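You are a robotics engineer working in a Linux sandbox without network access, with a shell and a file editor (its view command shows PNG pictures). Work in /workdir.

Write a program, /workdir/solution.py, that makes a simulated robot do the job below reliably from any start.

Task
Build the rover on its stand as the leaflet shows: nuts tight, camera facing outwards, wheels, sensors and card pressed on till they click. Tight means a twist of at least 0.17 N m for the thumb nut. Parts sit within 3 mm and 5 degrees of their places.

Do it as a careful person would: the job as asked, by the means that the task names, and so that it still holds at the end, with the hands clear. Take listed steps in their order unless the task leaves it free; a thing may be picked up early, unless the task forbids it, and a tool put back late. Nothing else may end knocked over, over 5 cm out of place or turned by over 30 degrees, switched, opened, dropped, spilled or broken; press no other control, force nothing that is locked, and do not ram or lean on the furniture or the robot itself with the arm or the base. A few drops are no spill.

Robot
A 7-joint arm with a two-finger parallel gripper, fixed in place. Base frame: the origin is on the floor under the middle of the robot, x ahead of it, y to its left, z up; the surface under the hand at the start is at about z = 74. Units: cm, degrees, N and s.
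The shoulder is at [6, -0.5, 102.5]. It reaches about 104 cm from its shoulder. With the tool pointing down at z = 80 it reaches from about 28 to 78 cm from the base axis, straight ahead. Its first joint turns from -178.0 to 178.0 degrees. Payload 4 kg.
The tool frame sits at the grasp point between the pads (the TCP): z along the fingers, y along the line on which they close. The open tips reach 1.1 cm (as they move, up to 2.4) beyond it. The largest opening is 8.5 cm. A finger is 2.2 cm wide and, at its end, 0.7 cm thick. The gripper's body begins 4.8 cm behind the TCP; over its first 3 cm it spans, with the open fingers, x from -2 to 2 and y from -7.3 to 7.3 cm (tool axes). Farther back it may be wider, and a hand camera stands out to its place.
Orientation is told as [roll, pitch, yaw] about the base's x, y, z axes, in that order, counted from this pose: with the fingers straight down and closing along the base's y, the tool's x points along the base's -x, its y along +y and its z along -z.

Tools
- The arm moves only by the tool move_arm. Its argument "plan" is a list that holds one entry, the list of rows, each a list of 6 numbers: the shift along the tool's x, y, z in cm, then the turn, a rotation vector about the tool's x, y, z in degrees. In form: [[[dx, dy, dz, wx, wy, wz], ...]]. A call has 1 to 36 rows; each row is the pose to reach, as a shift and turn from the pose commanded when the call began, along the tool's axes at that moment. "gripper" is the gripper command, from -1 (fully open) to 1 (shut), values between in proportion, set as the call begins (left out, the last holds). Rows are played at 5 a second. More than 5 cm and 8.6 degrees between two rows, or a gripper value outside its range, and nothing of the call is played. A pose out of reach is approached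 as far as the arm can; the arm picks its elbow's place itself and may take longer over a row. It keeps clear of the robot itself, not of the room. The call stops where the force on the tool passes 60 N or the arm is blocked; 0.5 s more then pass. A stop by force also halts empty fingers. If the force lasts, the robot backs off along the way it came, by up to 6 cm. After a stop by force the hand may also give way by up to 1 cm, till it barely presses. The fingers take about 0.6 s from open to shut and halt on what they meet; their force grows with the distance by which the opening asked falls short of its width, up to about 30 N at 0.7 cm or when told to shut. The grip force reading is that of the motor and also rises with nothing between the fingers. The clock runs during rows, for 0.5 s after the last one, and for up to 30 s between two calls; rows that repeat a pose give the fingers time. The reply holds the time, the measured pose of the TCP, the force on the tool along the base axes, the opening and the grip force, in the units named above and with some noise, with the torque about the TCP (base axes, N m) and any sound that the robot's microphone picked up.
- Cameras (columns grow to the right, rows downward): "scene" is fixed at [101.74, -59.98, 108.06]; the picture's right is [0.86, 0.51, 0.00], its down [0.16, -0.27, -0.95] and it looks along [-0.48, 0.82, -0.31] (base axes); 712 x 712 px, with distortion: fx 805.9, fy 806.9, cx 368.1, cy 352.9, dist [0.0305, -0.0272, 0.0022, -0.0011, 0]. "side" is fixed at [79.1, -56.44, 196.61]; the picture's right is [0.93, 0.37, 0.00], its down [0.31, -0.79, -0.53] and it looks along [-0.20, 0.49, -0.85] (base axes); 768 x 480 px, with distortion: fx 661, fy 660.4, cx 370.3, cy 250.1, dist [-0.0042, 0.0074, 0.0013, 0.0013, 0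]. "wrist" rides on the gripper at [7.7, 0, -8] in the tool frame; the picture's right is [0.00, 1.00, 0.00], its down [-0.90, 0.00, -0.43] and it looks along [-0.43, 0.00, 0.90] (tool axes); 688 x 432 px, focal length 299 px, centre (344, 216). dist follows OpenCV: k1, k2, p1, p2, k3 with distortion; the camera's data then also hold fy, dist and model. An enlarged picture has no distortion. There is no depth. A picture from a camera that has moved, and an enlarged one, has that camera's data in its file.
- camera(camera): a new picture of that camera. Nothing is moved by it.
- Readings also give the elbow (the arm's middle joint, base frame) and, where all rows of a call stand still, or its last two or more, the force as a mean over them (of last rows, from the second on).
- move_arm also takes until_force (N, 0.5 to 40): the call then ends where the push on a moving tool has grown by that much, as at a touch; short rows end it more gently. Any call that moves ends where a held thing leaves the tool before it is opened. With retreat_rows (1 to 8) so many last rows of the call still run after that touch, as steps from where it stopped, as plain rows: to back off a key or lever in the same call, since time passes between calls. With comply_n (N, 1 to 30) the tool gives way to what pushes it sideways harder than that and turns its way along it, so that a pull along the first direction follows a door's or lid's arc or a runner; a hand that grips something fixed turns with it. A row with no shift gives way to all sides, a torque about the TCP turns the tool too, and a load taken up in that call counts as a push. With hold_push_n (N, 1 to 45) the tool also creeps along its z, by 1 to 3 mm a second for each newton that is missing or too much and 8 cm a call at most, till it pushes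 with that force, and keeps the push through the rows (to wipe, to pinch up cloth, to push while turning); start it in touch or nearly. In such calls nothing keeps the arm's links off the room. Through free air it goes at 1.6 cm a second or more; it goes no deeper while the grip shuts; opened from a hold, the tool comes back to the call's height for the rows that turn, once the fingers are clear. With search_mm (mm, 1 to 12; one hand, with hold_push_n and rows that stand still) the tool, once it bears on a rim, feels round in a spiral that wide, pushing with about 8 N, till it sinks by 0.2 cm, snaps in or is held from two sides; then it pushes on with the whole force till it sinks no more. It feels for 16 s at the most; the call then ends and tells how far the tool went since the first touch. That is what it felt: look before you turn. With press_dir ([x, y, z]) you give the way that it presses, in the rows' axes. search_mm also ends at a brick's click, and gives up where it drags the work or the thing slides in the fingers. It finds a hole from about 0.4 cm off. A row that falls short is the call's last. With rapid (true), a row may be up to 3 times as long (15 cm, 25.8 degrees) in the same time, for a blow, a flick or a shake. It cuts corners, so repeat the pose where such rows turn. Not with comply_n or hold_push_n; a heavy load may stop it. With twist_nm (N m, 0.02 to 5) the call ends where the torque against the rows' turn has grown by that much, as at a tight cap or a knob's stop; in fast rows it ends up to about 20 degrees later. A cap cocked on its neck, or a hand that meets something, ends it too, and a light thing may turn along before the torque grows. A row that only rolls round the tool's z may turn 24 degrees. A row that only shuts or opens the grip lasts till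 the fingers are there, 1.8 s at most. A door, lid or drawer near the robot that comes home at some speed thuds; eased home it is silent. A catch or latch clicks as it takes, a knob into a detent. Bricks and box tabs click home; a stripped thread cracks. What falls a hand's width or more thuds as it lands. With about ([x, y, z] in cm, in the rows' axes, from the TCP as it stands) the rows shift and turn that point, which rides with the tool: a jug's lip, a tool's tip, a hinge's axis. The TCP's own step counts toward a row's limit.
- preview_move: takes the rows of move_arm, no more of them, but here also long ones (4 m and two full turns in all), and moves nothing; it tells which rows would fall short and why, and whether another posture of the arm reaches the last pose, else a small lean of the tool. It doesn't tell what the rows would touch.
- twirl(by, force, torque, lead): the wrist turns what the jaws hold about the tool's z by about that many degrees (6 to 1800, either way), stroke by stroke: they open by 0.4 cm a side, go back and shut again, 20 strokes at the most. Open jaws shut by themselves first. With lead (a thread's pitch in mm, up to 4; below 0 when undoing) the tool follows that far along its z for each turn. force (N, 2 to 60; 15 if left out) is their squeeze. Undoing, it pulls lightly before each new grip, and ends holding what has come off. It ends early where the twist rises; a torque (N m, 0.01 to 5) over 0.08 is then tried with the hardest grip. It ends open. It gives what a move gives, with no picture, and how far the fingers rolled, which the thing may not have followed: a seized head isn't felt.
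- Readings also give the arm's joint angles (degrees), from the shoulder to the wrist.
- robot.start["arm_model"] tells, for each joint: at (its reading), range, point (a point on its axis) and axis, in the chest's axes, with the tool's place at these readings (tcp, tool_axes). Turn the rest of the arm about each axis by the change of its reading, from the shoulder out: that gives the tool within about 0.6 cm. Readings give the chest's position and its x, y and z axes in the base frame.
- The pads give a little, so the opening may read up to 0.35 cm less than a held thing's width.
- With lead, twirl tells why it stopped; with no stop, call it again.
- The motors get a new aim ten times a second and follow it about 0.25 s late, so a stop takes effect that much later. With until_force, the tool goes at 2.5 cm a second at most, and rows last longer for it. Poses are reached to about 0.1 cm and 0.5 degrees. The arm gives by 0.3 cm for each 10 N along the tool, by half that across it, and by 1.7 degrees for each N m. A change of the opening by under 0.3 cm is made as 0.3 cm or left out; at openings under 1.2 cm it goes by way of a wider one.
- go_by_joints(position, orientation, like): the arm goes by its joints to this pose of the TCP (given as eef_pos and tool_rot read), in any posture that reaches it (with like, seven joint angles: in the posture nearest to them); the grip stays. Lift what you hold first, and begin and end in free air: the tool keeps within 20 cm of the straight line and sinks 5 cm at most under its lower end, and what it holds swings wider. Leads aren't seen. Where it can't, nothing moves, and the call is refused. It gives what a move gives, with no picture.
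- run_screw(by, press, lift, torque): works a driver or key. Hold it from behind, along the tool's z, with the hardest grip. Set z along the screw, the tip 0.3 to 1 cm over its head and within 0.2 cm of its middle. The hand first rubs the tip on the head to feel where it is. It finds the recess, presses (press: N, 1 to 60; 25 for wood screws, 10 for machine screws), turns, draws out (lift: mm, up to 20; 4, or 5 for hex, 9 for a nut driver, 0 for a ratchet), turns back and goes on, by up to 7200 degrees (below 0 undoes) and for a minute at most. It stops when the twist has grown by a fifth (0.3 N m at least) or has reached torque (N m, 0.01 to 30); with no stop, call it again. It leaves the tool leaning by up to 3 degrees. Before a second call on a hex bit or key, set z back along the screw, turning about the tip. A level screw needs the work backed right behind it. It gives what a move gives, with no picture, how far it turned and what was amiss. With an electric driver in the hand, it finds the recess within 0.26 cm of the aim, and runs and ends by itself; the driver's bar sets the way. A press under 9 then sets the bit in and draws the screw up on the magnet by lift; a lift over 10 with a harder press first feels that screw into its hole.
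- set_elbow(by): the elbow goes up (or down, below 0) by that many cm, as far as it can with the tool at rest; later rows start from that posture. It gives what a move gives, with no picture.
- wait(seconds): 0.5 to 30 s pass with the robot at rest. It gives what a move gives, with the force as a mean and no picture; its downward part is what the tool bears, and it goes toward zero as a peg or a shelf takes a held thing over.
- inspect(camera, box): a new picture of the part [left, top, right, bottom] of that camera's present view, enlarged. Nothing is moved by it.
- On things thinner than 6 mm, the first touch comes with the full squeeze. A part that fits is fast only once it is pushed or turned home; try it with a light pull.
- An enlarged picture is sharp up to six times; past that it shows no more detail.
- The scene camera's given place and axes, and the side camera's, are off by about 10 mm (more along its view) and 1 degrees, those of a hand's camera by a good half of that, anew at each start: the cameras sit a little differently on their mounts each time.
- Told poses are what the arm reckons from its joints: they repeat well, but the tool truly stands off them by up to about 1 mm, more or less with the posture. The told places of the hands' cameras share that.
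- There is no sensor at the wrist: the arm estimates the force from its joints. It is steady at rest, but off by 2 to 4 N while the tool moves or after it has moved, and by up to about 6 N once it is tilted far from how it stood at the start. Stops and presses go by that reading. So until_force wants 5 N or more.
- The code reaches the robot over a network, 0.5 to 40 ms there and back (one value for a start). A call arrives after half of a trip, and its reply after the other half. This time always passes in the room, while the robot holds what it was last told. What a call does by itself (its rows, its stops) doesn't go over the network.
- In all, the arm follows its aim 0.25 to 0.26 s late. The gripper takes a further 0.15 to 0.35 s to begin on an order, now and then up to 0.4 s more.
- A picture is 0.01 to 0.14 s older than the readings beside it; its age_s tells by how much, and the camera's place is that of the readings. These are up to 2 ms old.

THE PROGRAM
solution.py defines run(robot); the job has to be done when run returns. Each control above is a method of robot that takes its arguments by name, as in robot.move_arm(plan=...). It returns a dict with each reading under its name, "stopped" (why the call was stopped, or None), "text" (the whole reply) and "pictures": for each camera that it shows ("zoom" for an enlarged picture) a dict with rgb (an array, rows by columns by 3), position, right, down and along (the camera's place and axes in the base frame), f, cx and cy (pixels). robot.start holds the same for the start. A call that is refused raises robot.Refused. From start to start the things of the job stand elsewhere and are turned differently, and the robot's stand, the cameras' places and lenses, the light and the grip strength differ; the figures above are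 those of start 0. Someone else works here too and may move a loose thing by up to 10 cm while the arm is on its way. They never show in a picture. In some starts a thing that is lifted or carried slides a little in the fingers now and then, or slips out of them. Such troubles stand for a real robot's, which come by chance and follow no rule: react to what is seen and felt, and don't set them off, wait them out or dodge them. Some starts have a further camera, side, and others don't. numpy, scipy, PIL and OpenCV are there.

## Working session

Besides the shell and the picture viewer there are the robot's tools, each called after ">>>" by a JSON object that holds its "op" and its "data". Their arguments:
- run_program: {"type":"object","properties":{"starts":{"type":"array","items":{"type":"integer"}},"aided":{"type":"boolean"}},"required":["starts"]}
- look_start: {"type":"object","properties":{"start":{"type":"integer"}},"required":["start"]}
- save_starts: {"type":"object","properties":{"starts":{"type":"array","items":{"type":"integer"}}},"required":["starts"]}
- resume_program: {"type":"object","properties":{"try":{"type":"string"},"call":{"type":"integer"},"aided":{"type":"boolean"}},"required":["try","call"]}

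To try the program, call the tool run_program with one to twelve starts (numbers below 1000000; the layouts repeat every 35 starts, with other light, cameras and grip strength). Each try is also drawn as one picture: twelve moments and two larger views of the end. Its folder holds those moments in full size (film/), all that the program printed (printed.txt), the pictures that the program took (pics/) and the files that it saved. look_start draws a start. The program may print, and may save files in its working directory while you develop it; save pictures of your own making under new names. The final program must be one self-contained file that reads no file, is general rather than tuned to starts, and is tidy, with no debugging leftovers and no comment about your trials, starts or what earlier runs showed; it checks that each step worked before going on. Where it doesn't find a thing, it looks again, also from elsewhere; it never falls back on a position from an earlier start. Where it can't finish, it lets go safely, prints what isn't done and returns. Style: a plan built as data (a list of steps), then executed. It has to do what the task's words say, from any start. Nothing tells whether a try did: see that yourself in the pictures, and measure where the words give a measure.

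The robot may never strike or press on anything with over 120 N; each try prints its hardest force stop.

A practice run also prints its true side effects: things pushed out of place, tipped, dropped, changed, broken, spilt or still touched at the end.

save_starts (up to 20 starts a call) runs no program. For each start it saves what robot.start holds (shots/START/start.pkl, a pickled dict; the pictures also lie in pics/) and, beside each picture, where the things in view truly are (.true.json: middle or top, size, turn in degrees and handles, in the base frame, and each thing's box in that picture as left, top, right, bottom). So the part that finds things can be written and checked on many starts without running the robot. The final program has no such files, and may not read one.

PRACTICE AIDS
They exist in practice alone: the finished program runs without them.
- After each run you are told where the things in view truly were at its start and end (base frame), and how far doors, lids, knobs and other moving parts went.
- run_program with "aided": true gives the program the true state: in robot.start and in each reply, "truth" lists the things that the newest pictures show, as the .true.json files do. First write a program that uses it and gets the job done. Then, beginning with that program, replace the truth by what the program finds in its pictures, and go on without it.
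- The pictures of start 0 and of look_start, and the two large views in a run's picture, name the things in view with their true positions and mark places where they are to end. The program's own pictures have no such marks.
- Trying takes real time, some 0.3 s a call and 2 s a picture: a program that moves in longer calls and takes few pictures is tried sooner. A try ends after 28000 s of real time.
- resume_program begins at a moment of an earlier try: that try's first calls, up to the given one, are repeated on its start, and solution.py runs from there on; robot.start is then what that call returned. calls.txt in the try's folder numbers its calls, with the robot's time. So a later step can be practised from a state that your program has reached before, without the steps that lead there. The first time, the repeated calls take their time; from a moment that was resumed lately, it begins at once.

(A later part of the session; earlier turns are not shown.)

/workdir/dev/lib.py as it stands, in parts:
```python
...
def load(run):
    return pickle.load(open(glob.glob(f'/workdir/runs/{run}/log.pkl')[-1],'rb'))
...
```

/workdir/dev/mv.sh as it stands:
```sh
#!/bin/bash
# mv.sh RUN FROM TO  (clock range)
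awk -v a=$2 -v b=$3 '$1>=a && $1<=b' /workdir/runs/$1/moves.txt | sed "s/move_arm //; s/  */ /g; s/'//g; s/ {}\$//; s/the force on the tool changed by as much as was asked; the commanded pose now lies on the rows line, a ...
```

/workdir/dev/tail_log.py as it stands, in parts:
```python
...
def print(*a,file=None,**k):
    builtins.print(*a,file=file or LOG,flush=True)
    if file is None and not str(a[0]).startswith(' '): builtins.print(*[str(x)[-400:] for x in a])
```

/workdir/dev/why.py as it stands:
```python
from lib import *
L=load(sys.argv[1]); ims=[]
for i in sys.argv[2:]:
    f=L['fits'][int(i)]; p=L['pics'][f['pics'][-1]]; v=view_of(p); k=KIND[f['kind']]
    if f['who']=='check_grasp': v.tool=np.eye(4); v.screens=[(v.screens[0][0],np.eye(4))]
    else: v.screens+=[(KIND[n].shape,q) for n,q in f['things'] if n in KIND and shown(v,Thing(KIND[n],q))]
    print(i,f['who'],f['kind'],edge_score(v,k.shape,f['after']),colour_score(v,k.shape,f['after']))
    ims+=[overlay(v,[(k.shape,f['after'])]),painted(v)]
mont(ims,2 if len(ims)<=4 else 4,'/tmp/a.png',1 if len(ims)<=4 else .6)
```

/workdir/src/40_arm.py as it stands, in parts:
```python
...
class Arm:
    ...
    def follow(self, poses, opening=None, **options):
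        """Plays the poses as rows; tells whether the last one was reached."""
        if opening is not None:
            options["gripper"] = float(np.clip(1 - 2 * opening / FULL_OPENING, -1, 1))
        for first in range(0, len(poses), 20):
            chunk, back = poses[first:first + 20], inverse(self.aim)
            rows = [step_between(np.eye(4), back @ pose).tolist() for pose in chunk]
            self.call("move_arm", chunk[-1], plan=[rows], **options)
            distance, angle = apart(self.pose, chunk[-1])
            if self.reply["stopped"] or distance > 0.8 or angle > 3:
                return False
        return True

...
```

View /workdir/start0/pics/000_scene.png

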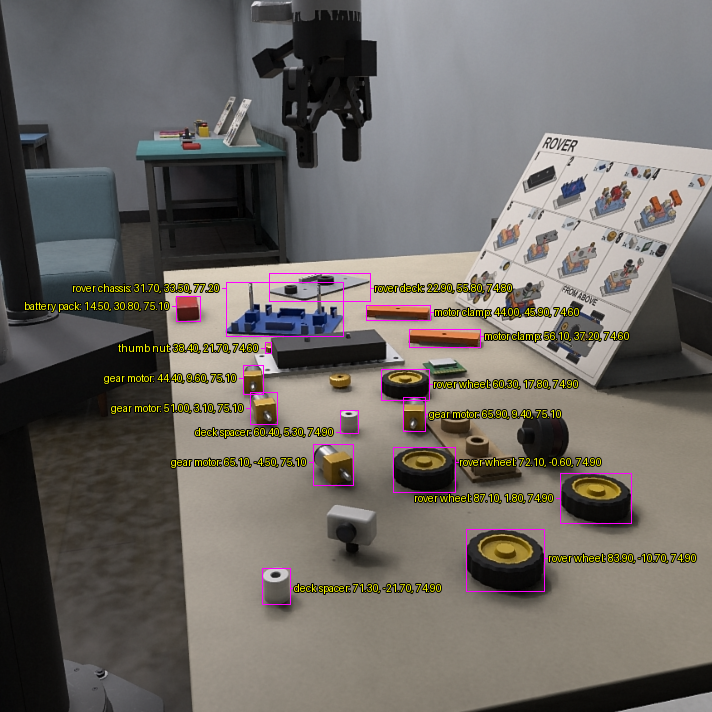

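```bash
cd /workdir && grep -n "press\|enter" runs/022_start70/moves.txt | sed "s/move_arm //; s/  */ /g; s/'//g; s/ j \[[^]]*\]//; s/the force on the tool changed by as much as was asked; the commanded pose now lies on the rows line, as far along as the tool got/FORCE/" | cut -c1-260 | tail -32; tail -22 runs/022_start70/log.txt | cut -c1-200
```

```text
214:569.9 enter {plan: 20, until_force: 6} err [ 0.04 -0.04 0.02 0.12 0.3 0.2 ] F [1.0, -2.3, 1.2] w 2.87 36.4 {}
215:572.0 enter {plan: 8, until_force: 6} err [ 0.07 -0.03 0.59 -0.02 0.3 0.2 ] F [-0.7, -2.4, 2.4] w 2.87 36.3 {stopped: "stopped in row 7: FORCE"}
216:582.3 enter {plan: 2, hold_push_n: 9, search_mm: 2.5, press_dir: [-0.0, -0.0, 1.0]} err [-0.05 -0.11 -0.42 0.64 -0.49 -0. ] F [1.0, -0.5, 2.7] w 2.87 37.1 {stopped: stopped in row 2: it sank and bears again, or is held from two sides; the commanded pose is
217:583.7 enter {plan: 10, until_force: 6} err [ 0.01 0. 1.5 -0. 0. -0.1 ] F [1.6, -1.0, 3.0] w 2.87 36.4 {stopped: "stopped in row 3: FORCE"}
233:617.9 enter {plan: 20, until_force: 6} err [ 0.05 -0. -0.01 -0.15 0.17 0.31] F [-0.1, -2.1, 1.1] w 2.87 36.4 {}
234:620.2 enter {plan: 8, until_force: 6} err [ 0.03 0.04 0.11 -0.08 0.1 0.31] F [-1.4, -2.0, 4.0] w 2.87 36.7 {}
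250:651.2 enter {plan: 20, until_force: 6} err [ 0.01 -0.03 1.17 0.15 -0.01 -0.18] F [-1.2, 1.1, 0.7] w 1.68 35.8 {stopped: "stopped in row 15: FORCE"}
251:659.8 enter {plan: 2, hold_push_n: 9, search_mm: 2.5, press_dir: [0.0, 0.0, 1.0]} err [-0.13 0.02 -1.56 -0.31 -0.87 -0.3 ] F [0.8, -0.5, 2.8] w 1.68 35.2 {stopped: stopped in row 2: it sank and bears again, or is held from two sides; the commanded pose is 
252:661.9 enter {plan: 10, until_force: 6} err [-0. 0. 1.5 0.09 0.05 0.1 ] F [0.3, -0.2, 2.6] w 1.68 35.5 {stopped: "stopped in row 4: FORCE"}
282:722.6 enter {plan: 20, until_force: 6} err [ 0.05 -0.02 0.07 -0.05 -0.04 -0.05] F [-0.3, -1.1, 1.4] w 1.82 37.0 {}
283:723.8 enter {plan: 3, until_force: 6} err [ 0.08 0. 0.18 0.02 -0.11 -0.05] F [-0.5, -2.9, 6.5] w 1.82 36.6 {}
313:780.2 enter {plan: 11, until_force: 6} err [ 0.03 0. 0.17 -0.04 0.23 -0.31] F [-0.4, -1.4, 4.4] w 3.0 37.1 {}
331:814.1 enter {plan: 8, until_force: 6} err [ 0.03 0.05 0.61 -0.15 0.04 -0.14] F [-1.3, 0.8, 0.7] w 2.44 34.6 {stopped: "stopped in row 8: FORCE"}
405:1048.1 enter {plan: 8, until_force: 6} err [-0.03 0.01 1.05 0.14 -0.14 -0.13] F [-1.8, -3.1, 0.3] w 2.41 33.4 {stopped: "stopped in row 3: FORCE"}
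406:1065.4 enter {plan: 2, hold_push_n: 9, search_mm: 2.5, press_dir: [-0.0, 0.0, 1.0]} err [ 0.21 -0.07 -0.31 0.35 0.64 -0.4 ] F [-3.6, 5.9, 8.2] w 2.41 34.5 {the tool went since the first touch: [0.21, -0.06, -0.29]}
407:1068.0 enter {plan: 10, until_force: 6} err [ 0.18 -0.04 1.17 0.21 0.64 0.2 ] F [0.5, 2.1, -0.8] w 2.41 34.3 {stopped: "stopped in row 4: FORCE"}
478:1292.7 enter {plan: 10, until_force: 6} err [ 0.05 -0.02 0.32 0.21 -0.17 0.08] F [-0.2, -0.7, 0.6] w 3.6 34.5 {stopped: "stopped in row 10: FORCE"}
479:1295.7 press {plan: 19, until_force: 28} err [-0.03 -0.01 2.66 0. 0. 0. ] F [-0.5, -2.1, 1.5] w 3.6 34.1 {stopped: "stopped in row 11: FORCE", heard: snap}
497:1332.4 enter {plan: 9, until_force: 6} err [-0.04 0. 0.8 -0.21 0.07 0.02] F [1.0, -1.1, 2.5] w 4.39 37.2 {stopped: "stopped in row 7: FORCE"}
498:1337.4 enter {plan: 2, hold_push_n: 9, search_mm: 2.5, press_dir: [0.87, 0.0, 0.5]} err [ 0.03 0.07 -0.73 -0.85 -0.99 -0.23] F [0.8, -0.7, 3.6] w 4.39 36.8 {stopped: stopped in row 2: it sank and bears again, or is held from two sides; the commanded pose i
499:1338.8 enter {plan: 10, until_force: 6} err [-0. 0. 1.5 0. 0. 0. ] F [0.0, -0.9, 2.5] w 4.39 36.9 {stopped: "stopped in row 3: FORCE"}
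500:1341.7 press {plan: 19, until_force: 28} err [-0.02 0.02 2.77 -0.5 -0.49 0. ] F [-1.1, -1.0, 4.6] w 4.39 36.5 {stopped: "stopped in row 11: FORCE"}
536:1430.0 enter {plan: 10, until_force: 6} err [ 0.06 0.01 1.13 -0.22 0.08 -0.23] F [2.5, 0.0, 1.9] w 4.32 36.8 {stopped: "stopped in row 5: FORCE"}
537:1432.8 enter {plan: 2, hold_push_n: 9, search_mm: 2.5, press_dir: [0.7, 0.01, 0.71]} err [ 0.06 0. -0.81 -0.14 -0.38 0.13] F [-0.4, -2.1, 3.7] w 4.32 36.8 {stopped: stopped in row 2: it sank and bears again, or is held from two sides; the commanded pose is
538:1434.4 enter {plan: 10, until_force: 6} err [ 0.02 -0.01 1.51 -0.05 -0.09 -0. ] F [0.4, -2.6, 0.7] w 4.32 36.9 {stopped: "stopped in row 4: FORCE"}
539:1437.4 press {plan: 19, until_force: 28} err [0.01 0.03 2.64 0.03 0.33 0.14] F [0.4, -2.2, 2.4] w 4.32 36.3 {stopped: "stopped in row 12: FORCE", heard: snap}
555:1474.2 enter {plan: 10, until_force: 6} err [ 0.17 -0.2 0.02 -0.12 -0.4 -0.06] F [3.1, -4.4, 2.5] w 5.54 33.9 {}
556:1478.3 press {plan: 19, until_force: 28} err [ 1.58 -1.69 0.03 -1.12 -1.29 -1.04] F [1.0, -1.1, 0.3] w 5.54 33.6 {stopped: "stopped in row 17: FORCE", heard: snap}
574:1519.4 enter {plan: 10, until_force: 6} err [-0.1 0.05 -0.02 0.36 0.1 0.04] F [-2.9, 0.9, 0.3] w 5.61 35.4 {heard: snap}
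575:1523.2 press {plan: 19, until_force: 28} err [-1.95 1.82 -0.03 0.42 0.47 0.53] F [-3.7, 0.0, 0.6] w 5.61 35.8 {stopped: "stopped in row 15: FORCE"}
597:1569.8 enter {plan: 10, until_force: 6} err [ 0.03 -0.03 0.04 -0.09 0.13 -0.12] F [3.0, -3.9, 0.1] w 5.54 33.0 {heard: snap}
598:1574.3 press {plan: 19, until_force: 28} err [ 1.46 -1.48 0.2 -1.18 -1.33 -1.1 ] F [22.7, -18.0, 0.5] w 5.54 33.6 {}
  [204] take wheel p159 0.71 [-0.  0. -0.  0. -0.  0.]
  [205] pick wheel p160 0.70 [ 0.   -0.01  0.    0.   -0.    0.  ]
  [206] check_grasp wheel p161 0.65 [-0.01 -0.01 -0.   -0.01  0.   -0.01]
  [207] line_up chassis p162 0.12 [-0.  0.  0. -0. -0. -0.]
    press True short -0.82 clicks 1 t 1574.3 lean 45
wheel on its shaft: the arm did not arrive: None
  [208] review wheel p163 0.24 [-0.25 -0.47 -0.    0.02 -0.02 -0.95]
  [209] take wheel p164 0.14 [ 0.01 -0.36  0.    0.11 -0.13 -5.56]
  [210] pick wheel p165 0.09 [-0.02  0.01  0.    0.01 -0.02 -0.7 ]
wheel on its shaft: the wheel is not where it was
  [211] review wheel p166 0.20 [ 0.01  0.12  0.   -0.02  0.02  0.79]
  [212] take wheel p167 0.21 [ 0.02  0.02  0.    0.01 -0.01 -0.29]
  [213] pick wheel p168 0.12 [-0.04 -0.02  0.    0.   -0.   -0.16]
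wheel on its shaft: the wheel is not where it was
  [215] take wheel p170 0.23 [ 0.03  0.02  0.    0.   -0.01 -0.24]
  [216] pick wheel p171 0.13 [ 0.    0.01  0.    0.   -0.01 -0.2 ]
wheel on its shaft: the wheel is not where it was
  [217] review wheel p172 0.23 [-0.    0.01 -0.   -0.01  0.01  0.31]
  [218] take wheel p173 0.23 [ 0.03  0.02 -0.    0.01 -0.01 -0.52]
  [219] pick wheel p174 0.13 [-0.05 -0.04  0.   -0.01  0.01  0.59]
wheel on its shaft: the wheel is not where it was
FAILED it failed again and again
```

```bash
cd /workdir && grep -n "press\|enter" runs/022_start47/moves.txt | sed "s/move_arm //; s/  */ /g; s/'//g; s/ j \[[^]]*\]//; s/the force on the tool changed by as much as was asked; the commanded pose now lies on the rows line, as far along as the tool got/FORCE/" | cut -c1-220 | tail -34; grep -v "^  \[" runs/022_start47/log.txt | cut -c1-160
```

```text
207:523.0 enter {plan: 10, until_force: 6} err [-0.11 0.14 1.49 0. 0. 0. ] F [-0.6, 0.0, 0.8] w 2.2 35.1 {stopped: "stopped in row 4: FORCE"}
215:534.3 enter {plan: 11, until_force: 6} err [-0.1 0.08 1.65 0.27 0.04 -0.13] F [-0.7, 0.9, 1.6] w 2.2 34.9 {stopped: "stopped in row 4: FORCE"}
216:537.8 enter {plan: 2, hold_push_n: 9, search_mm: 2.5, press_dir: [-0.14, -0.0, 0.99]} err [ 0.15 -0.08 -1.52 -0.63 -0.36 0.05] F [-0.5, -0.1, 3.1] w 2.2 34.3 {stopped: stopped in row 2: it sank and bears again, or is
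217:540.0 enter {plan: 10, until_force: 6} err [-0.12 0.12 1.49 0. 0. 0. ] F [-0.5, -0.1, 2.0] w 2.2 35.0 {stopped: "stopped in row 4: FORCE"}
238:580.0 enter {plan: 11, until_force: 6} err [ 0.11 -0.15 1.62 0.04 0.13 -0.22] F [-0.4, 0.6, 0.8] w 2.2 34.9 {stopped: "stopped in row 5: FORCE"}
239:590.5 enter {plan: 2, hold_push_n: 9, search_mm: 2.5, press_dir: [-0.08, -0.0, 1.0]} err [-0.22 0.27 -1.41 -0.98 0.69 0.94] F [-1.0, -0.1, 1.5] w 2.2 34.6 {stopped: stopped in row 2: it sank and bears again, or is he
240:592.0 enter {plan: 10, until_force: 6} err [ 0.15 -0.11 1.49 0. 0. 0. ] F [-1.4, 0.0, 1.0] w 2.2 34.8 {stopped: "stopped in row 4: FORCE"}
256:627.6 enter {plan: 20, until_force: 6} err [ 0.02 0. -0.04 -0.14 -0.07 -0.03] F [-1.5, 1.0, -1.3] w 2.88 34.6 {}
257:630.0 enter {plan: 8, until_force: 6} err [ 0.04 -0.01 0.15 -0.14 -0.07 -0.03] F [-1.6, 1.0, 1.6] w 2.88 34.0 {stopped: "stopped in row 8: FORCE"}
275:667.7 enter {plan: 20, until_force: 6} err [ 0. 0.01 0.02 -0.12 -0.3 -0.13] F [-0.2, 1.0, 1.6] w 2.88 34.8 {}
276:670.6 enter {plan: 8, until_force: 6} err [ 0.04 0.02 0.11 0.02 -0.16 -0.13] F [-0.7, -0.4, 4.6] w 2.88 34.5 {}
293:706.5 enter {plan: 20, until_force: 6} err [-0.02 0.01 0.02 0.2 -0.02 -0.03] F [-0.5, 0.6, 1.6] w 1.67 28.5 {}
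294:708.5 enter {plan: 3, until_force: 6} err [-0.01 -0.01 0.12 0.25 -0.11 -0.03] F [-0.5, 0.5, 4.7] w 1.67 28.5 {}
314:745.1 enter {plan: 20, until_force: 6} err [-0.03 0.04 -0.02 -0.17 -0.28 -0.14] F [-1.8, 0.1, 0.8] w 1.73 34.4 {}
315:747.1 enter {plan: 3, until_force: 6} err [ 0.01 0.03 0.15 -0.04 -0.31 -0.19] F [-1.1, 0.3, 3.2] w 1.73 34.4 {}
331:778.1 enter {plan: 11, until_force: 6} err [ 0.04 -0. 0.13 0.15 0.18 0.12] F [-0.7, -0.7, 4.6] w 2.95 34.7 {}
353:814.4 enter {plan: 8, until_force: 6} err [-0.05 0.01 0.58 0.23 -0.07 -0.34] F [-0.7, -0.4, 1.5] w 2.48 32.8 {stopped: "stopped in row 7: FORCE"}
434:1046.2 enter {plan: 8, until_force: 6} err [ 0.01 -0.04 0.68 0.01 0.28 0.32] F [-0.8, -0.7, 2.2] w 2.48 33.0 {stopped: "stopped in row 6: FORCE"}
507:1288.5 enter {plan: 10, until_force: 6} err [ 0.03 -0. 0.23 0.35 -0.04 0.11] F [-1.3, 1.0, 2.2] w 3.6 33.9 {stopped: "stopped in row 10: FORCE"}
508:1291.7 press {plan: 19, until_force: 28} err [-0.06 -0.02 2.65 -0.28 -0.14 -0.1 ] F [-3.9, -0.8, 3.1] w 3.6 33.9 {stopped: "stopped in row 12: FORCE", heard: snap}
527:1329.9 enter {plan: 9, until_force: 6} err [ 0.04 -0.03 0.59 -0.05 0.23 -0.18] F [-2.9, 0.1, 0.7] w 4.39 35.2 {stopped: "stopped in row 8: FORCE"}
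528:1334.0 press {plan: 19, until_force: 28} err [0. 0.01 2.33 0.43 0.13 0.39] F [-3.8, -0.4, 2.4] w 4.39 35.0 {stopped: "stopped in row 16: FORCE", heard: snap}
548:1375.6 enter {plan: 10, until_force: 6} err [ 0.01 -0.04 0.87 0. 0.39 -0.3 ] F [-1.5, 0.0, 0.8] w 4.32 34.5 {stopped: "stopped in row 7: FORCE"}
549:1383.3 enter {plan: 2, hold_push_n: 9, search_mm: 2.5, press_dir: [-0.26, -0.0, 0.97]} err [ 0.07 -0.38 -0.86 -1.01 -0.47 -0.05] F [-0.5, -1.0, 3.7] w 4.32 34.2 {stopped: stopped in row 2: it sank and bears again, or
550:1384.8 enter {plan: 10, until_force: 6} err [0. 0. 1.49 0. 0. 0. ] F [-1.0, -0.4, 4.3] w 4.32 34.8 {stopped: "stopped in row 4: FORCE"}
551:1388.1 press {plan: 19, until_force: 28} err [-0.01 0.02 2.59 0.22 -0.04 0.08] F [-1.3, -1.5, 2.2] w 4.32 34.3 {stopped: "stopped in row 13: FORCE", heard: snap}
566:1422.6 enter {plan: 10, until_force: 6} err [ 0.05 -0.14 0.03 -0.12 0.22 -0.16] F [1.4, -0.7, -0.3] w 5.56 32.3 {}
567:1426.9 press {plan: 19, until_force: 28} err [ 1.91 -2.03 0.08 -1.16 -1. -1.19] F [0.4, -0.8, -0.4] w 5.56 32.0 {stopped: "stopped in row 18: FORCE", heard: snap}
584:1466.0 enter {plan: 10, until_force: 6} err [-0.11 0.1 0.05 -0.12 0.13 0.17] F [-2.8, 2.4, 1.3] w 5.56 30.8 {heard: snap}
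585:1469.8 press {plan: 19, until_force: 28} err [-2.06 1.96 0.07 0.61 0.67 0.51] F [-3.8, 0.9, 3.2] w 5.56 31.5 {stopped: "stopped in row 15: FORCE"}
604:1510.1 enter {plan: 10, until_force: 6} err [0.07 0. 0.11 0.09 0.22 0. ] F [0.4, 0.2, -0.1] w 5.6 33.3 {}
605:1514.7 press {plan: 19, until_force: 28} err [ 1.89 -1.94 0.13 -0.81 -0.87 -1.24] F [-0.2, -0.7, -0.4] w 5.6 34.2 {stopped: "stopped in row 19: FORCE", heard: snap}
625:1557.0 enter {plan: 10, until_force: 6} err [-0.07 0.07 0.09 -0.05 0.07 0.31] F [-2.9, 1.5, 0.4] w 5.56 33.8 {}
626:1561.4 press {plan: 19, until_force: 28} err [-1.87 1.95 0.1 0.79 0.51 0.69] F [-3.5, 1.9, 1.3] w 5.6 34.1 {stopped: "stopped in row 19: FORCE", heard: snap}
 == 0 chassis on the stand's pins 267.5
    lay True short 0.1 clicks 0 t 298.2 lean 0
 == 1 battery in its bay 304.3
    lay True short 0.05 clicks 0 t 331.8 lean 0
 == 2 motor in its pocket 336.2
    lay False short 0.59 clicks 0 t 369.8 lean 0
    lay True short 0.04 clicks 0 t 381.5 lean 0
 == 3 motor in its pocket 385.9
    lay False short 0.97 clicks 0 t 429.9 lean 15
    lay True short 0.03 clicks 0 t 445.5 lean 15
 == 4 motor in its pocket 450.4
    lay False short 0.99 clicks 0 t 487.1 lean 15
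    lay False short 0.98 clicks 0 t 506.7 lean 15
    lay False short 1.0 clicks 0 t 523.0 lean 15
    lay True short 0.02 clicks 0 t 540.0 lean 15
 == 5 motor in its pocket 544.4
    lay True short 0.09 clicks 0 t 592.0 lean 11
 == 6 clamp over its post 597.2
    lay True short 0.05 clicks 0 t 630.0 lean 0
 == 7 clamp over its post 635.3
    lay True short 0.01 clicks 0 t 670.6 lean 0
 == 8 spacer over its post 675.4
    lay True short 0.02 clicks 0 t 708.5 lean 0
 == 9 spacer over its post 713.0
    lay True short 0.05 clicks 0 t 747.1 lean 30
 == 10 deck over the posts 751.5
    lay True short 0.03 clicks 0 t 778.1 lean 0
 == 11 thumb nut tight on its post 782.9
    screw True short -0.01 clicks 0 t 996.0 lean 0
 == 12 thumb nut tight on its post 998.8
thumb nut tight on its post: the arm did not arrive: stopped in row 3: the held thing left the tool; the commanded pose is now the measured one
    screw True short -0.04 clicks 0 t 1256.5 lean 0
 == 13 camera in its socket, facing outwards 1259.9
    press True short -0.02 clicks 1 t 1291.7 lean 0
 == 14 card in its slot 1296.3
    press True short 0.02 clicks 1 t 1334.0 lean 45
 == 15 lidar in its socket 1339.0
    press True short -0.31 clicks 1 t 1388.1 lean 15
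 == 16 wheel on its shaft 1393.1
    press True short -0.11 clicks 1 t 1426.9 lean 42
 == 17 wheel on its shaft 1432.1
    press True short -0.05 clicks 1 t 1469.8 lean 45
 == 18 wheel on its shaft 1475.8
    press True short -0.19 clicks 1 t 1514.7 lean 45
 == 19 wheel on its shaft 1520.1
    press True short -0.2 clicks 1 t 1561.4 lean 45
ALL DONE 4291
```

```bash
cd /workdir && for d in runs/02[12]_*; do [ -f $d/moves.txt ] && { echo "$d $(tail -1 $d/moves.txt | cut -d' ' -f1) picks $(grep -c ' pick .*until_force' $d/moves.txt)"; grep -B3 "left the tool" $d/moves.txt | sed "s/move_arm //; s/  */ /g; s/'//g; s/ j \[[^]]*\]//" | cut -c1-170; }; done
```

```text
runs/021_start35 544.3 picks 13
runs/021_start36 415.6 picks 10
runs/021_start37 302.7 picks 6
runs/021_start39 1143.3 picks 20
runs/021_start40 384.1 picks 8
runs/021_start41 1491.5 picks 22
runs/022_start42 59.9 picks 0
runs/022_start43 53.0 picks 0
runs/022_start44 96.7 picks 0
runs/022_start45 95.1 picks 0
runs/022_start46  picks 0
runs/022_start47 1566.7 picks 25
1009.9 pick {plan: 1} err [-0.03 -0.08 0.09 -0.04 -0.02 -0.19] F [-0.2, 0.1, 0.6] w 3.31 0.0 {}
1011.6 pick {plan: 5, until_force: 6} err [-0.01 -0.06 0. -0.04 -0.02 -0.19] F [-0.7, -0.4, 1.4] w 3.31 0.1 {}
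1013.3 grip {plan: 3, gripper: 0.67} err [-0.01 -0.05 0.03 -0.04 -0.02 -0.19] F [-0.7, -0.2, 1.6] w 2.45 31.4 {}
1014.6 pick {plan: 3} err [-0.01 -0.02 0. 0.05 -0.07 -0.19] F [-1.5, 1.7, -2.1] w 1.44 0.0 {stopped: stopped in row 3: the held thing left the tool; the commanded pose is
runs/022_start70 1629.2 picks 25
683.7 grip {plan: 3, gripper: 0.84} err [-0.02 0.01 0.06 0. 0. -0.02] F [2.5, -1.3, 1.7] w 1.75 34.2 {}
685.0 pick {plan: 3} err [ 0.03 -0. 0.1 0. 0. -0.02] F [-0.1, -2.0, 0.3] w 1.75 34.3 {}
686.4 travel {plan: 2} err [-0.02 0.02 0.14 0. 0. -0.02] F [2.4, -0.1, 1.7] w 1.75 34.4 {}
689.0 travel {plan: 17} err [ 13.61 -16.08 -2.49 -0.13 -0.44 -17.96] F [2.0, -2.3, 0.2] w 0.73 0.1 {stopped: stopped in row 10: the held thing left the tool; the commande
--
741.0 pick {plan: 1} err [0.04 0.04 0.09 0.33 0.14 0.15] F [1.3, 0.2, 0.2] w 3.76 0.1 {}
742.9 pick {plan: 6, until_force: 6} err [ 0.01 -0.04 0.05 0.33 0.14 0.15] F [-0.2, 1.2, 1.5] w 3.76 0.1 {}
744.6 grip {plan: 3, gripper: 0.56} err [ 0. -0.04 0.05 0.31 0.04 0.15] F [-0.5, 0.1, 0.7] w 3.0 36.6 {}
746.3 pick {plan: 3} err [0.02 0.01 0.11 0.33 0.14 0.15] F [0.9, -1.7, 0.6] w 1.88 0.0 {stopped: stopped in row 3: the held thing left the tool; the commanded pose is now
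runs/022_start72 32.1 picks 0
runs/022_start74 57.7 picks 0
runs/022_start75 664.3 picks 13
171.0 pick {plan: 19, until_force: 6} err [-0.03 -0.01 0.03 -0.16 -0.15 -0.16] F [-0.9, -2.7, 1.0] w 8.52 0.1 {}
172.7 grip {plan: 3, gripper: -0.62} err [-0.03 -0.01 0.02 -0.16 -0.15 -0.16] F [-0.1, -0.8, 0.6] w 8.0 25.9 {}
174.7 pick {plan: 3} err [-0.04 -0.01 0.02 -0.16 -0.15 -0.16] F [-0.3, -2.8, -5.1] w 8.0 26.1 {}
176.4 travel {plan: 7} err [-3.41 1.95 -1.27 0.27 0.02 4.85] F [1.0, -1.8, -0.3] w 6.91 0.1 {stopped: stopped in row 5: the held thing left the tool; the commanded pose i
runs/022_start87 1536.9 picks 26
runs/022_start99 1172.6 picks 1
77.5 grip {plan: 3, gripper: -0.62} err [ 0.02 -0.05 0.05 -0.07 -0.07 -0.15] F [-0.1, -0.7, 2.4] w 7.99 30.7 {}
78.8 pick {plan: 3} err [-0.02 0.09 0.03 -0.14 -0. -0.15] F [-0.7, -1.4, -0.6] w 7.99 30.9 {}
80.0 travel {plan: 2} err [-0.06 0.03 0.04 -0.14 -0. -0.15] F [-0.7, -1.2, -2.0] w 7.99 31.2 {}
82.5 travel {plan: 13} err [-2.65 1.11 -0.05 0.31 0.01 15.11] F [-1.6, 0.3, 2.6] w 6.91 0.0 {stopped: stopped in row 11: the held thing left the tool; the commanded pose 
```

```bash
cd /workdir && grep -v "take \|pick \|review" runs/022_start70/log.txt | sed 's/  */ /g' | cut -c1-120 | head -110
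```

```text
 [ 0.571 -0.194 -0.879 -0.423 0.077 0.8 ] 73.99 sta0.68 lea0.51 cha0.55 dec0.66 cla0.72 cla0.62 bat0.52 whe0.68 whe0.64 
room: the motor is not where it was
 [18] check_grasp card p23 0.65 [ 0.03 -0.02 0. 0. 0.06 0.35]
 [24] check_grasp thumb nut p27 0.73 [ 0.04 -0.01 0. 0.02 -0. 0.01]
 == 0 chassis on the stand's pins 211.1
 [32] check_grasp chassis p31 0.62 [ 0. -0.01 0. -0.02 -0.02 0.1 ]
 [33] line_up stand p32 0.71 [-0.01 -0.01 -0. -0. 0. -0.05]
 lay True short 0.08 clicks 0 t 238.3 lean 0
 [34] verify chassis p33 0.65 [-0.03 -0.01 0. 0. 0. -0.31]
 == 1 battery in its bay 245.4
 [39] check_grasp battery p37 0.69 [-0.04 -0. 0.08 0.04 -1.43 0.01]
 [40] line_up chassis p38 0.54 [ 0. -0. 0.02 0. 0. -0.03]
 lay True short 0.07 clicks 0 t 269.5 lean 1
 [41] verify battery p39 0.76 [ 0.05 0.02 -0.02 -0.82 1.11 0.04]
 == 2 motor in its pocket 274.7
 [45] check_grasp motor p43 0.66 [ 0.03 -0.01 -0. -0. -0.01 0.03]
 [46] line_up chassis p44 0.51 [ 0.06 -0. 0.05 0. -0. 0.03]
 lay False short 0.97 clicks 0 t 308.3 lean 15
 [47] check_grasp motor p45 0.65 [-0.04 -0. -0. 0. 0.01 -0.03]
 [48] line_up chassis p46 0.50 [ 0.06 -0. 0.05 0. -0. 0.2 ]
motor in its pocket: the arm did not arrive: stopped in row 3: the force on the tool changed by as much as was asked; th
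 [49] check_grasp motor p47 0.68 [-0.01 -0. 0. -0. 0.01 -0.03]
 [53] check_grasp motor p51 0.65 [ 0. -0. -0. -0. -0.03 0.12]
 [54] line_up chassis p52 0.54 [ 0.07 -0. 0.05 0. -0. 0.2 ]
 lay True short -0.0 clicks 0 t 362.9 lean 15
 [55] verify motor p53 0.64 [ 0.05 -0.07 0. 0. 0. 0.05]
 == 3 motor in its pocket 367.1
 [60] check_grasp motor p57 0.68 [-0.02 -0.01 -0. 0. -0.02 0.04]
 [61] line_up chassis p58 0.60 [ 0.03 -0.03 0.02 0. 0. 0.03]
 lay True short 0.05 clicks 0 t 420.9 lean 15
 [62] verify motor p59 0.61 [-0.07 -0.05 0. 0. 0. 0.71]
 == 4 motor in its pocket 425.2
 [71] check_grasp motor p63 0.61 [-0.02 -0.02 -0. 0. -0.03 -0.09]
 [72] line_up chassis p64 0.57 [-0.01 0.01 0.03 0. -0. 0.35]
 lay True short -0.01 clicks 0 t 459.5 lean 15
 [73] verify motor p65 0.60 [0.04 0.09 0. 0. 0. 0.13]
 == 5 motor in its pocket 464.0
 [82] check_grasp motor p69 0.65 [-0.02 -0. -0. -0. 0.02 0.04]
 [83] line_up chassis p70 0.50 [-0.01 -0.03 0.04 -0. 0. 0.35]
 lay False short 1.0 clicks 0 t 504.9 lean 15
 [84] check_grasp motor p71 0.64 [-0.02 -0. -0. 0. 0. -0.06]
 [85] line_up chassis p72 0.53 [ 0.01 -0.03 0.04 -0. 0. 0.05]
 lay True short -0.02 clicks 0 t 534.7 lean 15
 [86] verify motor p73 0.61 [-0.03 0.07 0. 0. 0. 1.23]
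 == 6 clamp over its post 539.2
 [95] check_grasp clamp p77 0.66 [ 0.01 -0.01 0. -0. 0.03 -0.01]
 [96] line_up chassis p78 0.54 [ 0.07 0.03 0.03 -0. -0. 0.38]
 lay True short 0.07 clicks 0 t 583.7 lean 0
 [97] verify clamp p79 0.83 [ 0.08 -0.09 0. -0. -0. 0.51]
 == 7 clamp over its post 588.4
 [103] check_grasp clamp p83 0.72 [-0.02 -0. 0. -0. 0.01 0.01]
 [104] line_up chassis p84 0.65 [ 0.03 -0.03 0.02 0. -0. 0.27]
 lay True short 0.01 clicks 0 t 620.2 lean 0
 [105] verify clamp p85 0.82 [ 0.09 0.02 0. -0. -0. 0.54]
 == 8 spacer over its post 624.7
 [111] check_grasp spacer p89 0.28 [-0.05 -0. -0. 0. 0.01 -0. ]
 [112] line_up chassis p90 0.52 [ 0.06 -0.04 0. -0. 0. 0.2 ]
 lay True short -0.05 clicks 0 t 661.9 lean 0
 [113] verify spacer p91 0.42 [-0. -0. -0. 0. -0. 0.]
 == 9 spacer over its post 666.4
spacer over its post: the arm did not arrive: stopped in row 10: the held thing left the tool; the commanded pose is now
 [130] check_grasp spacer p99 0.39 [ 0.09 -0.01 0. 0. 0.02 -0. ]
 [131] line_up chassis p100 0.51 [-0.02 0.01 0.01 -0. 0. 0.01]
 lay True short 0.08 clicks 0 t 723.8 lean 0
 [132] verify spacer p101 0.40 [ 0.02 -0.02 0. 0. 0. 0. ]
 == 10 deck over the posts 728.9
deck over the posts: the arm did not arrive: stopped in row 3: the held thing left the tool; the commanded pose is now t
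 [142] check_grasp deck p109 0.63 [ 0.02 -0.02 -0. 0. -0.06 -0.06]
 [143] line_up chassis p110 0.68 [-0.01 0.02 0. 0. 0. -0.05]
 lay True short 0.07 clicks 0 t 780.2 lean 0
 [144] verify deck p111 0.69 [ 0. 0.04 0. -0. 0. -0.4 ]
 == 11 thumb nut tight on its post 785.0
 [148] check_grasp thumb nut p115 0.70 [-0. -0.01 -0. -0.01 -0.01 0. ]
 [149] line_up deck p116 0.72 [-0. -0.03 0.01 -0. 0. 0.03]
 screw True short -0.02 clicks 0 t 1018.9 lean 0
 [150] verify thumb nut p117 0.70 [-0.04 0.12 -0. 0. -0. 0. ]
 == 12 thumb nut tight on its post 1021.8
 [154] check_grasp thumb nut p121 0.65 [ 0.04 -0.01 0. -0. 0. -0. ]
 [155] line_up deck p122 0.60 [0.01 0.01 0. 0. 0. 0.97]
 screw True short 0.01 clicks 0 t 1256.0 lean 0
 [156] verify thumb nut p123 0.77 [ 0.07 -0.03 -0. -0.03 0.02 -0. ]
 == 13 camera in its socket, facing outwards 1259.5
 [163] check_grasp camera p127 0.55 [-0.02 -0.01 0. 0. -0. -0.4 ]
 [164] line_up deck p128 0.74 [-0.02 0.01 0.01 0. 0. 0.66]
 press True short 0.08 clicks 1 t 1295.7 lean 0
 [165] verify camera p129 0.75 [ 0.02 -0.12 0. -0. 0. 0.22]
 == 14 card in its slot 1300.4
 [170] check_grasp card p133 0.81 [ 0.03 -0. 0. 0.01 0.01 0.1 ]
 [171] line_up deck p134 0.60 [-0.04 -0.06 -0.02 -0. 0. 0.32]
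 press True short -0.06 clicks 1 t 1341.7 lean 60
 [172] verify card p135 0.80 [ 0. -0. -0.07 -0.47 -0.39 -0.66]
 == 15 lidar in its socket 1347.8
 [180] check_grasp lidar p139 0.47 [ 0.34 -0. -0.37 -0.06 1.55 0.11]
 [185] check_grasp lidar p143 0.45 [-0.02 -0.05 0. -0.36 -0.03 0.35]
 [186] line_up deck p144 0.65 [-0.01 -0.03 0.02 -0. 0. -0.19]
 press True short 0.07 clicks 1 t 1437.4 lean 45
 [187] verify lidar p145 0.55 [-0.24 0.12 -0. 0. -0. 0. ]
 == 16 wheel on its shaft 1442.3
 [191] check_grasp wheel p149 0.68 [ 0.05 -0.01 0. 0.02 -0. 0.02]
 [192] line_up chassis p150 0.57 [ 0.01 0.03 0.03 0. -0. 0.03]
 press True short -0.33 clicks 1 t 1478.3 lean 45
 [193] verify wheel p151 0.63 [-0.02 -0.02 -0. 0. 0. -0.68]
 == 17 wheel on its shaft 1483.8
 [198] check_grasp wheel p155 0.67 [ 0.01 -0. -0. -0.04 0. -0.04]
 [199] line_up chassis p156 0.57 [ 0.06 -0.03 0.05 0. -0. -0.08]
 press True short -0.24 clicks 1 t 1523.2 lean 45
 [200] verify wheel p157 0.65 [ 0.02 -0.07 0. 0. 0. 0.47]
 == 18 wheel on its shaft 1528.5
 [206] check_grasp wheel p161 0.65 [-0.01 -0.01 -0. -0.01 0. -0.01]
 [207] line_up chassis p162 0.12 [-0. 0. 0. -0. -0. -0.]
```

```bash
cd /workdir && cat > dev/scores.py <<'E'
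import pickle,glob,sys,collections,numpy as np
S=collections.defaultdict(list)
for pat in sys.argv[1:]:
  for f in glob.glob(f'/workdir/runs/{pat}/log.pkl'):
    for x in pickle.load(open(f,'rb'))['fits']: S[x['kind'],x['who']].append(x['score'])
kinds=sorted({k for k,w in S}); whos=sorted({w for k,w in S})
for k in kinds:
    print(k)
    for w in whos:
        s=np.sort(S.get((k,w),[]))
        if len(s): print(f'   {w:12s} n={len(s):3d} med {np.median(s):.2f} low',' '.join(f'{v:.2f}'[1:] for v in s[:9] if v<0.45))
E
python dev/scores.py '021*' '022_start47' '022_start70' '022_start75' '022_start87' | awk '/^[a-z]/ || /low \./'
```

```text
battery
   review       n= 20 med 0.50 low .41 .41 .43
camera
   check_grasp  n=  6 med 0.52 low .44
   review       n= 36 med 0.45 low .28 .28 .29 .31 .33 .33 .34 .35 .35
card
   review       n= 31 med 0.60 low .32 .36 .41
   verify       n=  3 med 0.77 low .42
chassis
   line_up      n=132 med 0.51 low .00 .00 .00 .09 .12 .19 .25 .32 .38
clamp
   pick         n= 19 med 0.79 low .41
   review       n= 49 med 0.69 low .00
deck
lidar
   check_grasp  n=  4 med 0.44 low .43 .44 .45
   pick         n=  4 med 0.47 low .41 .43
   review       n= 12 med 0.43 low .39 .40 .42 .42 .43 .43 .43 .43
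   take         n=  4 med 0.56 low .40
motor
   pick         n= 55 med 0.57 low .31 .32 .33
   review       n=139 med 0.44 low .00 .00 .00 .33 .34 .35 .35 .35 .36
spacer
   check_grasp  n= 19 med 0.31 low .26 .26 .27 .27 .27 .27 .28 .30 .31
   pick         n= 19 med 0.60 low .14 .28 .29
   review       n= 72 med 0.47 low .04 .08 .11 .12 .12 .14 .24 .26 .28
   take         n= 27 med 0.72 low .21 .28 .31 .31 .32 .33 .33 .33 .33
   verify       n= 12 med 0.40 low .34 .35 .36 .37 .39 .40 .41 .41 .41
stand
   line_up      n= 10 med 0.65 low .41
thumb nut
   check_grasp  n= 16 med 0.68 low .39
   review       n=116 med 0.60 low .20 .28 .32 .36 .36 .37 .38 .38 .40
wheel
   pick         n= 15 med 0.60 low .09 .12 .13 .13
   review       n= 90 med 0.55 low .20 .23 .24 .25 .44
   take         n= 15 med 0.65 low .14 .21 .23 .23
wooden rest
```

```bash
cd /workdir && grep -H "spacer p" runs/021*/log.txt runs/022*/log.txt | sed 's/  */ /g' | awk '$6<0.34' | cut -c6-110 | head -50; cd dev; python why.py 022_start70 111 113
```

```text
021_start35/log.txt: [88] check_grasp spacer p75 0.26 [-0.16 0.01 -0. -0. 0.02 0. ]
021_start35/log.txt: [90] check_grasp spacer p77 0.27 [-0. 0. -0. -0. 0.02 0. ]
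021_start35/log.txt: [92] check_grasp spacer p79 0.27 [-0. -0. -0. -0. 0.02 0. ]
021_start35/log.txt: [94] check_grasp spacer p81 0.26 [ 0. 0. -0. -0. 0.02 0. ]
021_start35/log.txt: [96] check_grasp spacer p83 0.27 [ 0. -0. -0. -0. 0.02 -0. ]
021_start35/log.txt: [101] check_grasp spacer p87 0.31 [-0.02 -0. -0. -0.01 -0. -0. ]
021_start36/log.txt: [67] review spacer p66 0.14 [ 0.04 -0.26 0. 0. 0. 0. ]
021_start36/log.txt: [70] pick spacer p69 0.29 [ 0.01 -0.01 -0. -0. 0. 0.11]
021_start36/log.txt: [71] review spacer p70 0.08 [ -0.05 0.25 0. -0. -0. -13.49]
021_start36/log.txt: [73] review spacer p71 0.11 [ 0.01 0.05 0. 0. -0. -0. ]
021_start36/log.txt: [76] review spacer p72 0.12 [ 0.14 -0.13 0. 0. -0. -0. ]
021_start36/log.txt: [81] pick spacer p75 0.28 [-0.02 0.02 -0. -0. 0. -0.01]
021_start36/log.txt: [84] review spacer p76 0.04 [-0.1 -0.22 0. -0. -0. -1.38]
021_start36/log.txt: [92] take spacer p79 0.32 [-0.17 0.16 0. 0. 0. -0.82]
021_start36/log.txt: [93] take spacer p81 0.31 [ 0.01 -0.01 0. 0. 0. 0. ]
021_start36/log.txt: [94] take spacer p83 0.31 [-0. -0. 0. 0. 0. -0.03]
021_start39/log.txt: [70] review spacer p50 0.24 [-0.02 0.01 -0. -0. 0. -0. ]
021_start39/log.txt: [97] take spacer p69 0.21 [ 0.29 0.14 -0. -0. -0. 0. ]
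021_start39/log.txt: [98] pick spacer p70 0.14 [ 0.08 0. -0. 0. 0. -0. ]
021_start39/log.txt: [99] review spacer p71 0.12 [ 0.23 0.16 0. 0. 0. -0. ]
021_start39/log.txt: [103] check_grasp spacer p75 0.31 [-0.04 -0. 0. -0. -0.01 -0. ]
021_start39/log.txt: [111] check_grasp spacer p81 0.32 [-0. -0.01 -0. -0.01 0. -0. ]
021_start40/log.txt: [71] take spacer p73 0.28 [-0.14 0.04 0. 0. 0. 2.34]
021_start40/log.txt: [73] take spacer p75 0.33 [-0.14 0.05 0. -0. -0. 2.01]
021_start40/log.txt: [75] take spacer p77 0.33 [-0.12 0.04 -0. -0. 0. 2.34]
021_start40/log.txt: [77] take spacer p79 0.33 [-0.12 0.04 -0. -0. 0. 2.23]
021_start40/log.txt: [79] take spacer p81 0.33 [-0.12 0.04 -0. -0. 0. 2.16]
021_start41/log.txt: [89] check_grasp spacer p75 0.27 [-0.02 0. -0. 0. 0. 0. ]
021_start41/log.txt: [95] check_grasp spacer p81 0.31 [-0.05 -0. -0. -0. 0.03 0. ]
022_start47/log.txt: [117] check_grasp spacer p92 0.30 [-0.02 -0. 0. -0.01 0. -0. ]
022_start70/log.txt: [111] check_grasp spacer p89 0.28 [-0.05 -0. -0. 0. 0.01 -0. ]
111 check_grasp spacer 0.7637094499544272 0.3704434432760502
113 verify spacer 0.8576883388399579 0.49643579868107035
```

View /tmp/a.png

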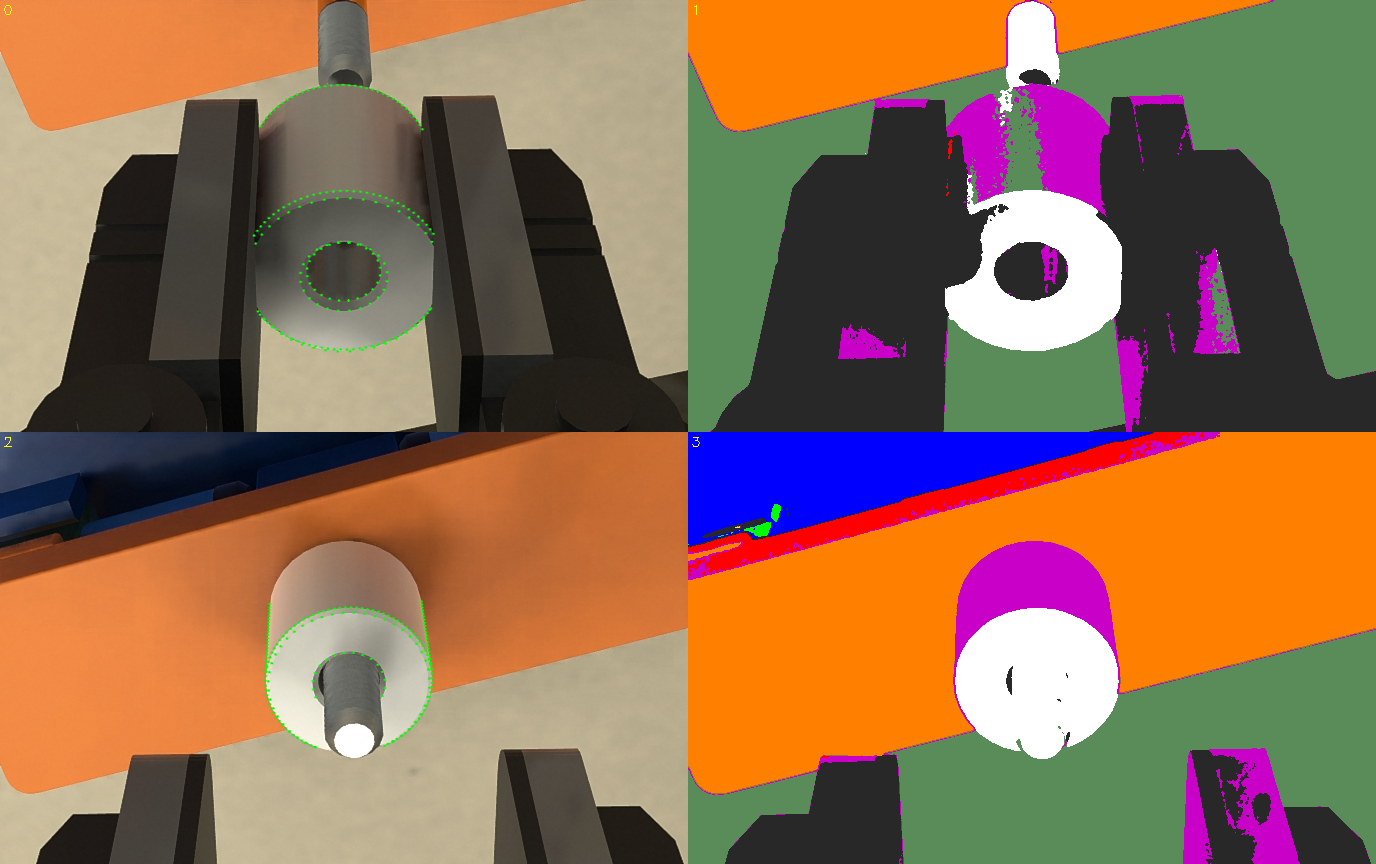

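```bash
cd /workdir && bash dev/mv.sh 022_start70 812 1021 | cut -c1-250 | awk 'NR<8 || NR>44' ; grep -h "twirl.*stopped" runs/02*/moves.txt | sed 's/.*stopped//' | cut -c1-250
```

```text
814.1 enter {plan: 8, until_force: 6} err [ 0.03 0.05 0.61 -0.15 0.04 -0.14] F [-1.3, 0.8, 0.7] w 2.44 34.6 {stopped: "stopped in row 8: FORCE"}
820.0 screw {plan: 20, twist_nm: 0.4} err [-0.12 0.05 0.02 0.11 -0.05 0.06] F [-2.4, 0.3, 2.6] w 2.44 34.6
821.5 grip {plan: 3, gripper: 0.2} err [ 0.01 -0.04 0.02 0.11 -0.05 0.06] F [-1.3, -1.2, 2.4] w 3.43 0.1
824.7 screw {plan: 12} err [-0.05 -0.04 -0.01 0.11 0.03 0.2 ] F [1.4, -0.6, 0.1] w 3.43 0.0
825.8 trim {plan: 2} err [-0.07 -0.07 -0. 0.17 0.06 0.31] F [1.6, -0.7, 0.0] w 3.43 0.0
826.9 trim {plan: 2} err [-0.01 -0.1 -0.01 0.23 0.08 0.43] F [1.4, -0.6, 0.8] w 3.43 0.1
828.0 trim {plan: 2} err [-0.01 -0.04 -0.01 -0. 0.1 0.05] F [2.2, -0.1, 0.5] w 3.43 0.0
956.8 screw {plan: 9, twist_nm: 0.4, gripper: 0.23} err [ 0. 0.01 -0.01 -0.1 -0.1 0.1 ] F [1.6, -0.3, 0.2] w 3.37 0.1
960.0 screw {plan: 9, twist_nm: 0.4, gripper: 0.6} err [-0.05 0.04 -0.05 0.1 0.1 0. ] F [0.0, -2.8, 0.9] w 2.41 25.8
963.0 screw {plan: 9, twist_nm: 0.4, gripper: 0.23} err [-0.04 0.04 -0.03 -0.4 -0.19 0.1 ] F [-1.0, -1.3, 1.2] w 3.37 0.0
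966.4 screw {plan: 9, twist_nm: 0.4, gripper: 0.6} err [-0.05 0.05 -0.08 0.1 0.1 -0.2 ] F [0.1, -1.2, -1.1] w 2.41 22.0
969.6 screw {plan: 9, twist_nm: 0.4, gripper: 0.23} err [ 0.03 0.02 -0.06 0. 0. 0.3 ] F [0.3, -1.2, 0.9] w 3.37 0.1
971.0 grip {plan: 3, gripper: 0.2} err [-0.02 0.05 -0.06 0.1 0.1 0. ] F [0.5, 0.0, 0.8] w 3.37 0.1
971.9 screw {plan: 1} err [-0. 0.04 -0.1 0.1 -0.07 -0.2 ] F [1.0, -0.5, 0.9] w 3.37 0.0
979.5 screw twirl {by: 90, force: 20, torque: 0.33, lead: 1} err [0. 0. 0. 0. 0. 0.] F [2.0, -0.3, 0.8] w 3.6 0.1 {fingers rolled: 90.0, strokes: 2}
982.8 screw {plan: 13} err [ 0.02 -0.02 -0.02 0.11 0.23 -0.1 ] F [1.5, -1.7, 1.2] w 3.6 0.1
991.1 screw twirl {by: 90, force: 20, torque: 0.33, lead: 1} err [0. 0. 0. 0. 0. 0.] F [1.0, -1.0, -0.1] w 3.73 0.0 {fingers rolled: 90.0, strokes: 2}
994.5 screw {plan: 13} err [ 0.03 -0.01 -0.02 -0.29 0.14 0.1 ] F [1.0, -1.1, 0.0] w 3.73 0.0
1002.1 screw twirl {by: 90, force: 20, torque: 0.33, lead: 1} err [0. 0. 0. 0. 0. 0.] F [1.2, -2.3, -0.7] w 3.63 0.1 {fingers rolled: 90.0, strokes: 2}
1005.5 screw {plan: 13} err [-0.04 -0.01 -0.07 -0.29 0.04 -0. ] F [-1.1, -0.3, 1.0] w 3.63 0.0
1018.9 screw twirl {by: 90, force: 20, torque: 0.33, lead: 1} err [0. 0. 0. 0. 0. 0.] F [-0.3, -2.5, 0.3] w 3.73 0.1 {stopped: the twist at the wrist rose to the torque asked for, fingers rolled: 2.0, strokes: 2}
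1020.7 lift_off {plan: 5} err [-0.1 -0.03 -0. 0.1 -0.03 0. ] F [1.0, -2.1, -1.3] w 3.73 0.1
': 'the twist at the wrist rose to the torque asked for', 'fingers rolled': 48.0, 'strokes': 2}
': 'the twist at the wrist rose to the torque asked for', 'fingers rolled': 2.0, 'strokes': 2}
': 'the twist at the wrist rose to the torque asked for', 'fingers rolled': 11.0, 'strokes': 2}
': 'the twist at the wrist rose to the torque asked for', 'fingers rolled': 17.0, 'strokes': 2}
': 'the twist at the wrist rose to the torque asked for', 'fingers rolled': 48.0, 'strokes': 2}
': 'the twist at the wrist rose to the torque asked for', 'fingers rolled': 2.0, 'strokes': 2}
': 'the twist at the wrist rose to the torque asked for', 'fingers rolled': 2.0, 'strokes': 2}
': 'the twist at the wrist rose to the torque asked for', 'fingers rolled': 31.0, 'strokes': 2}
': 'the twist at the wrist rose to the torque asked for', 'fingers rolled': 17.0, 'strokes': 2}
': 'the twist at the wrist rose to the torque asked for', 'fingers rolled': 39.0, 'strokes': 2}
```

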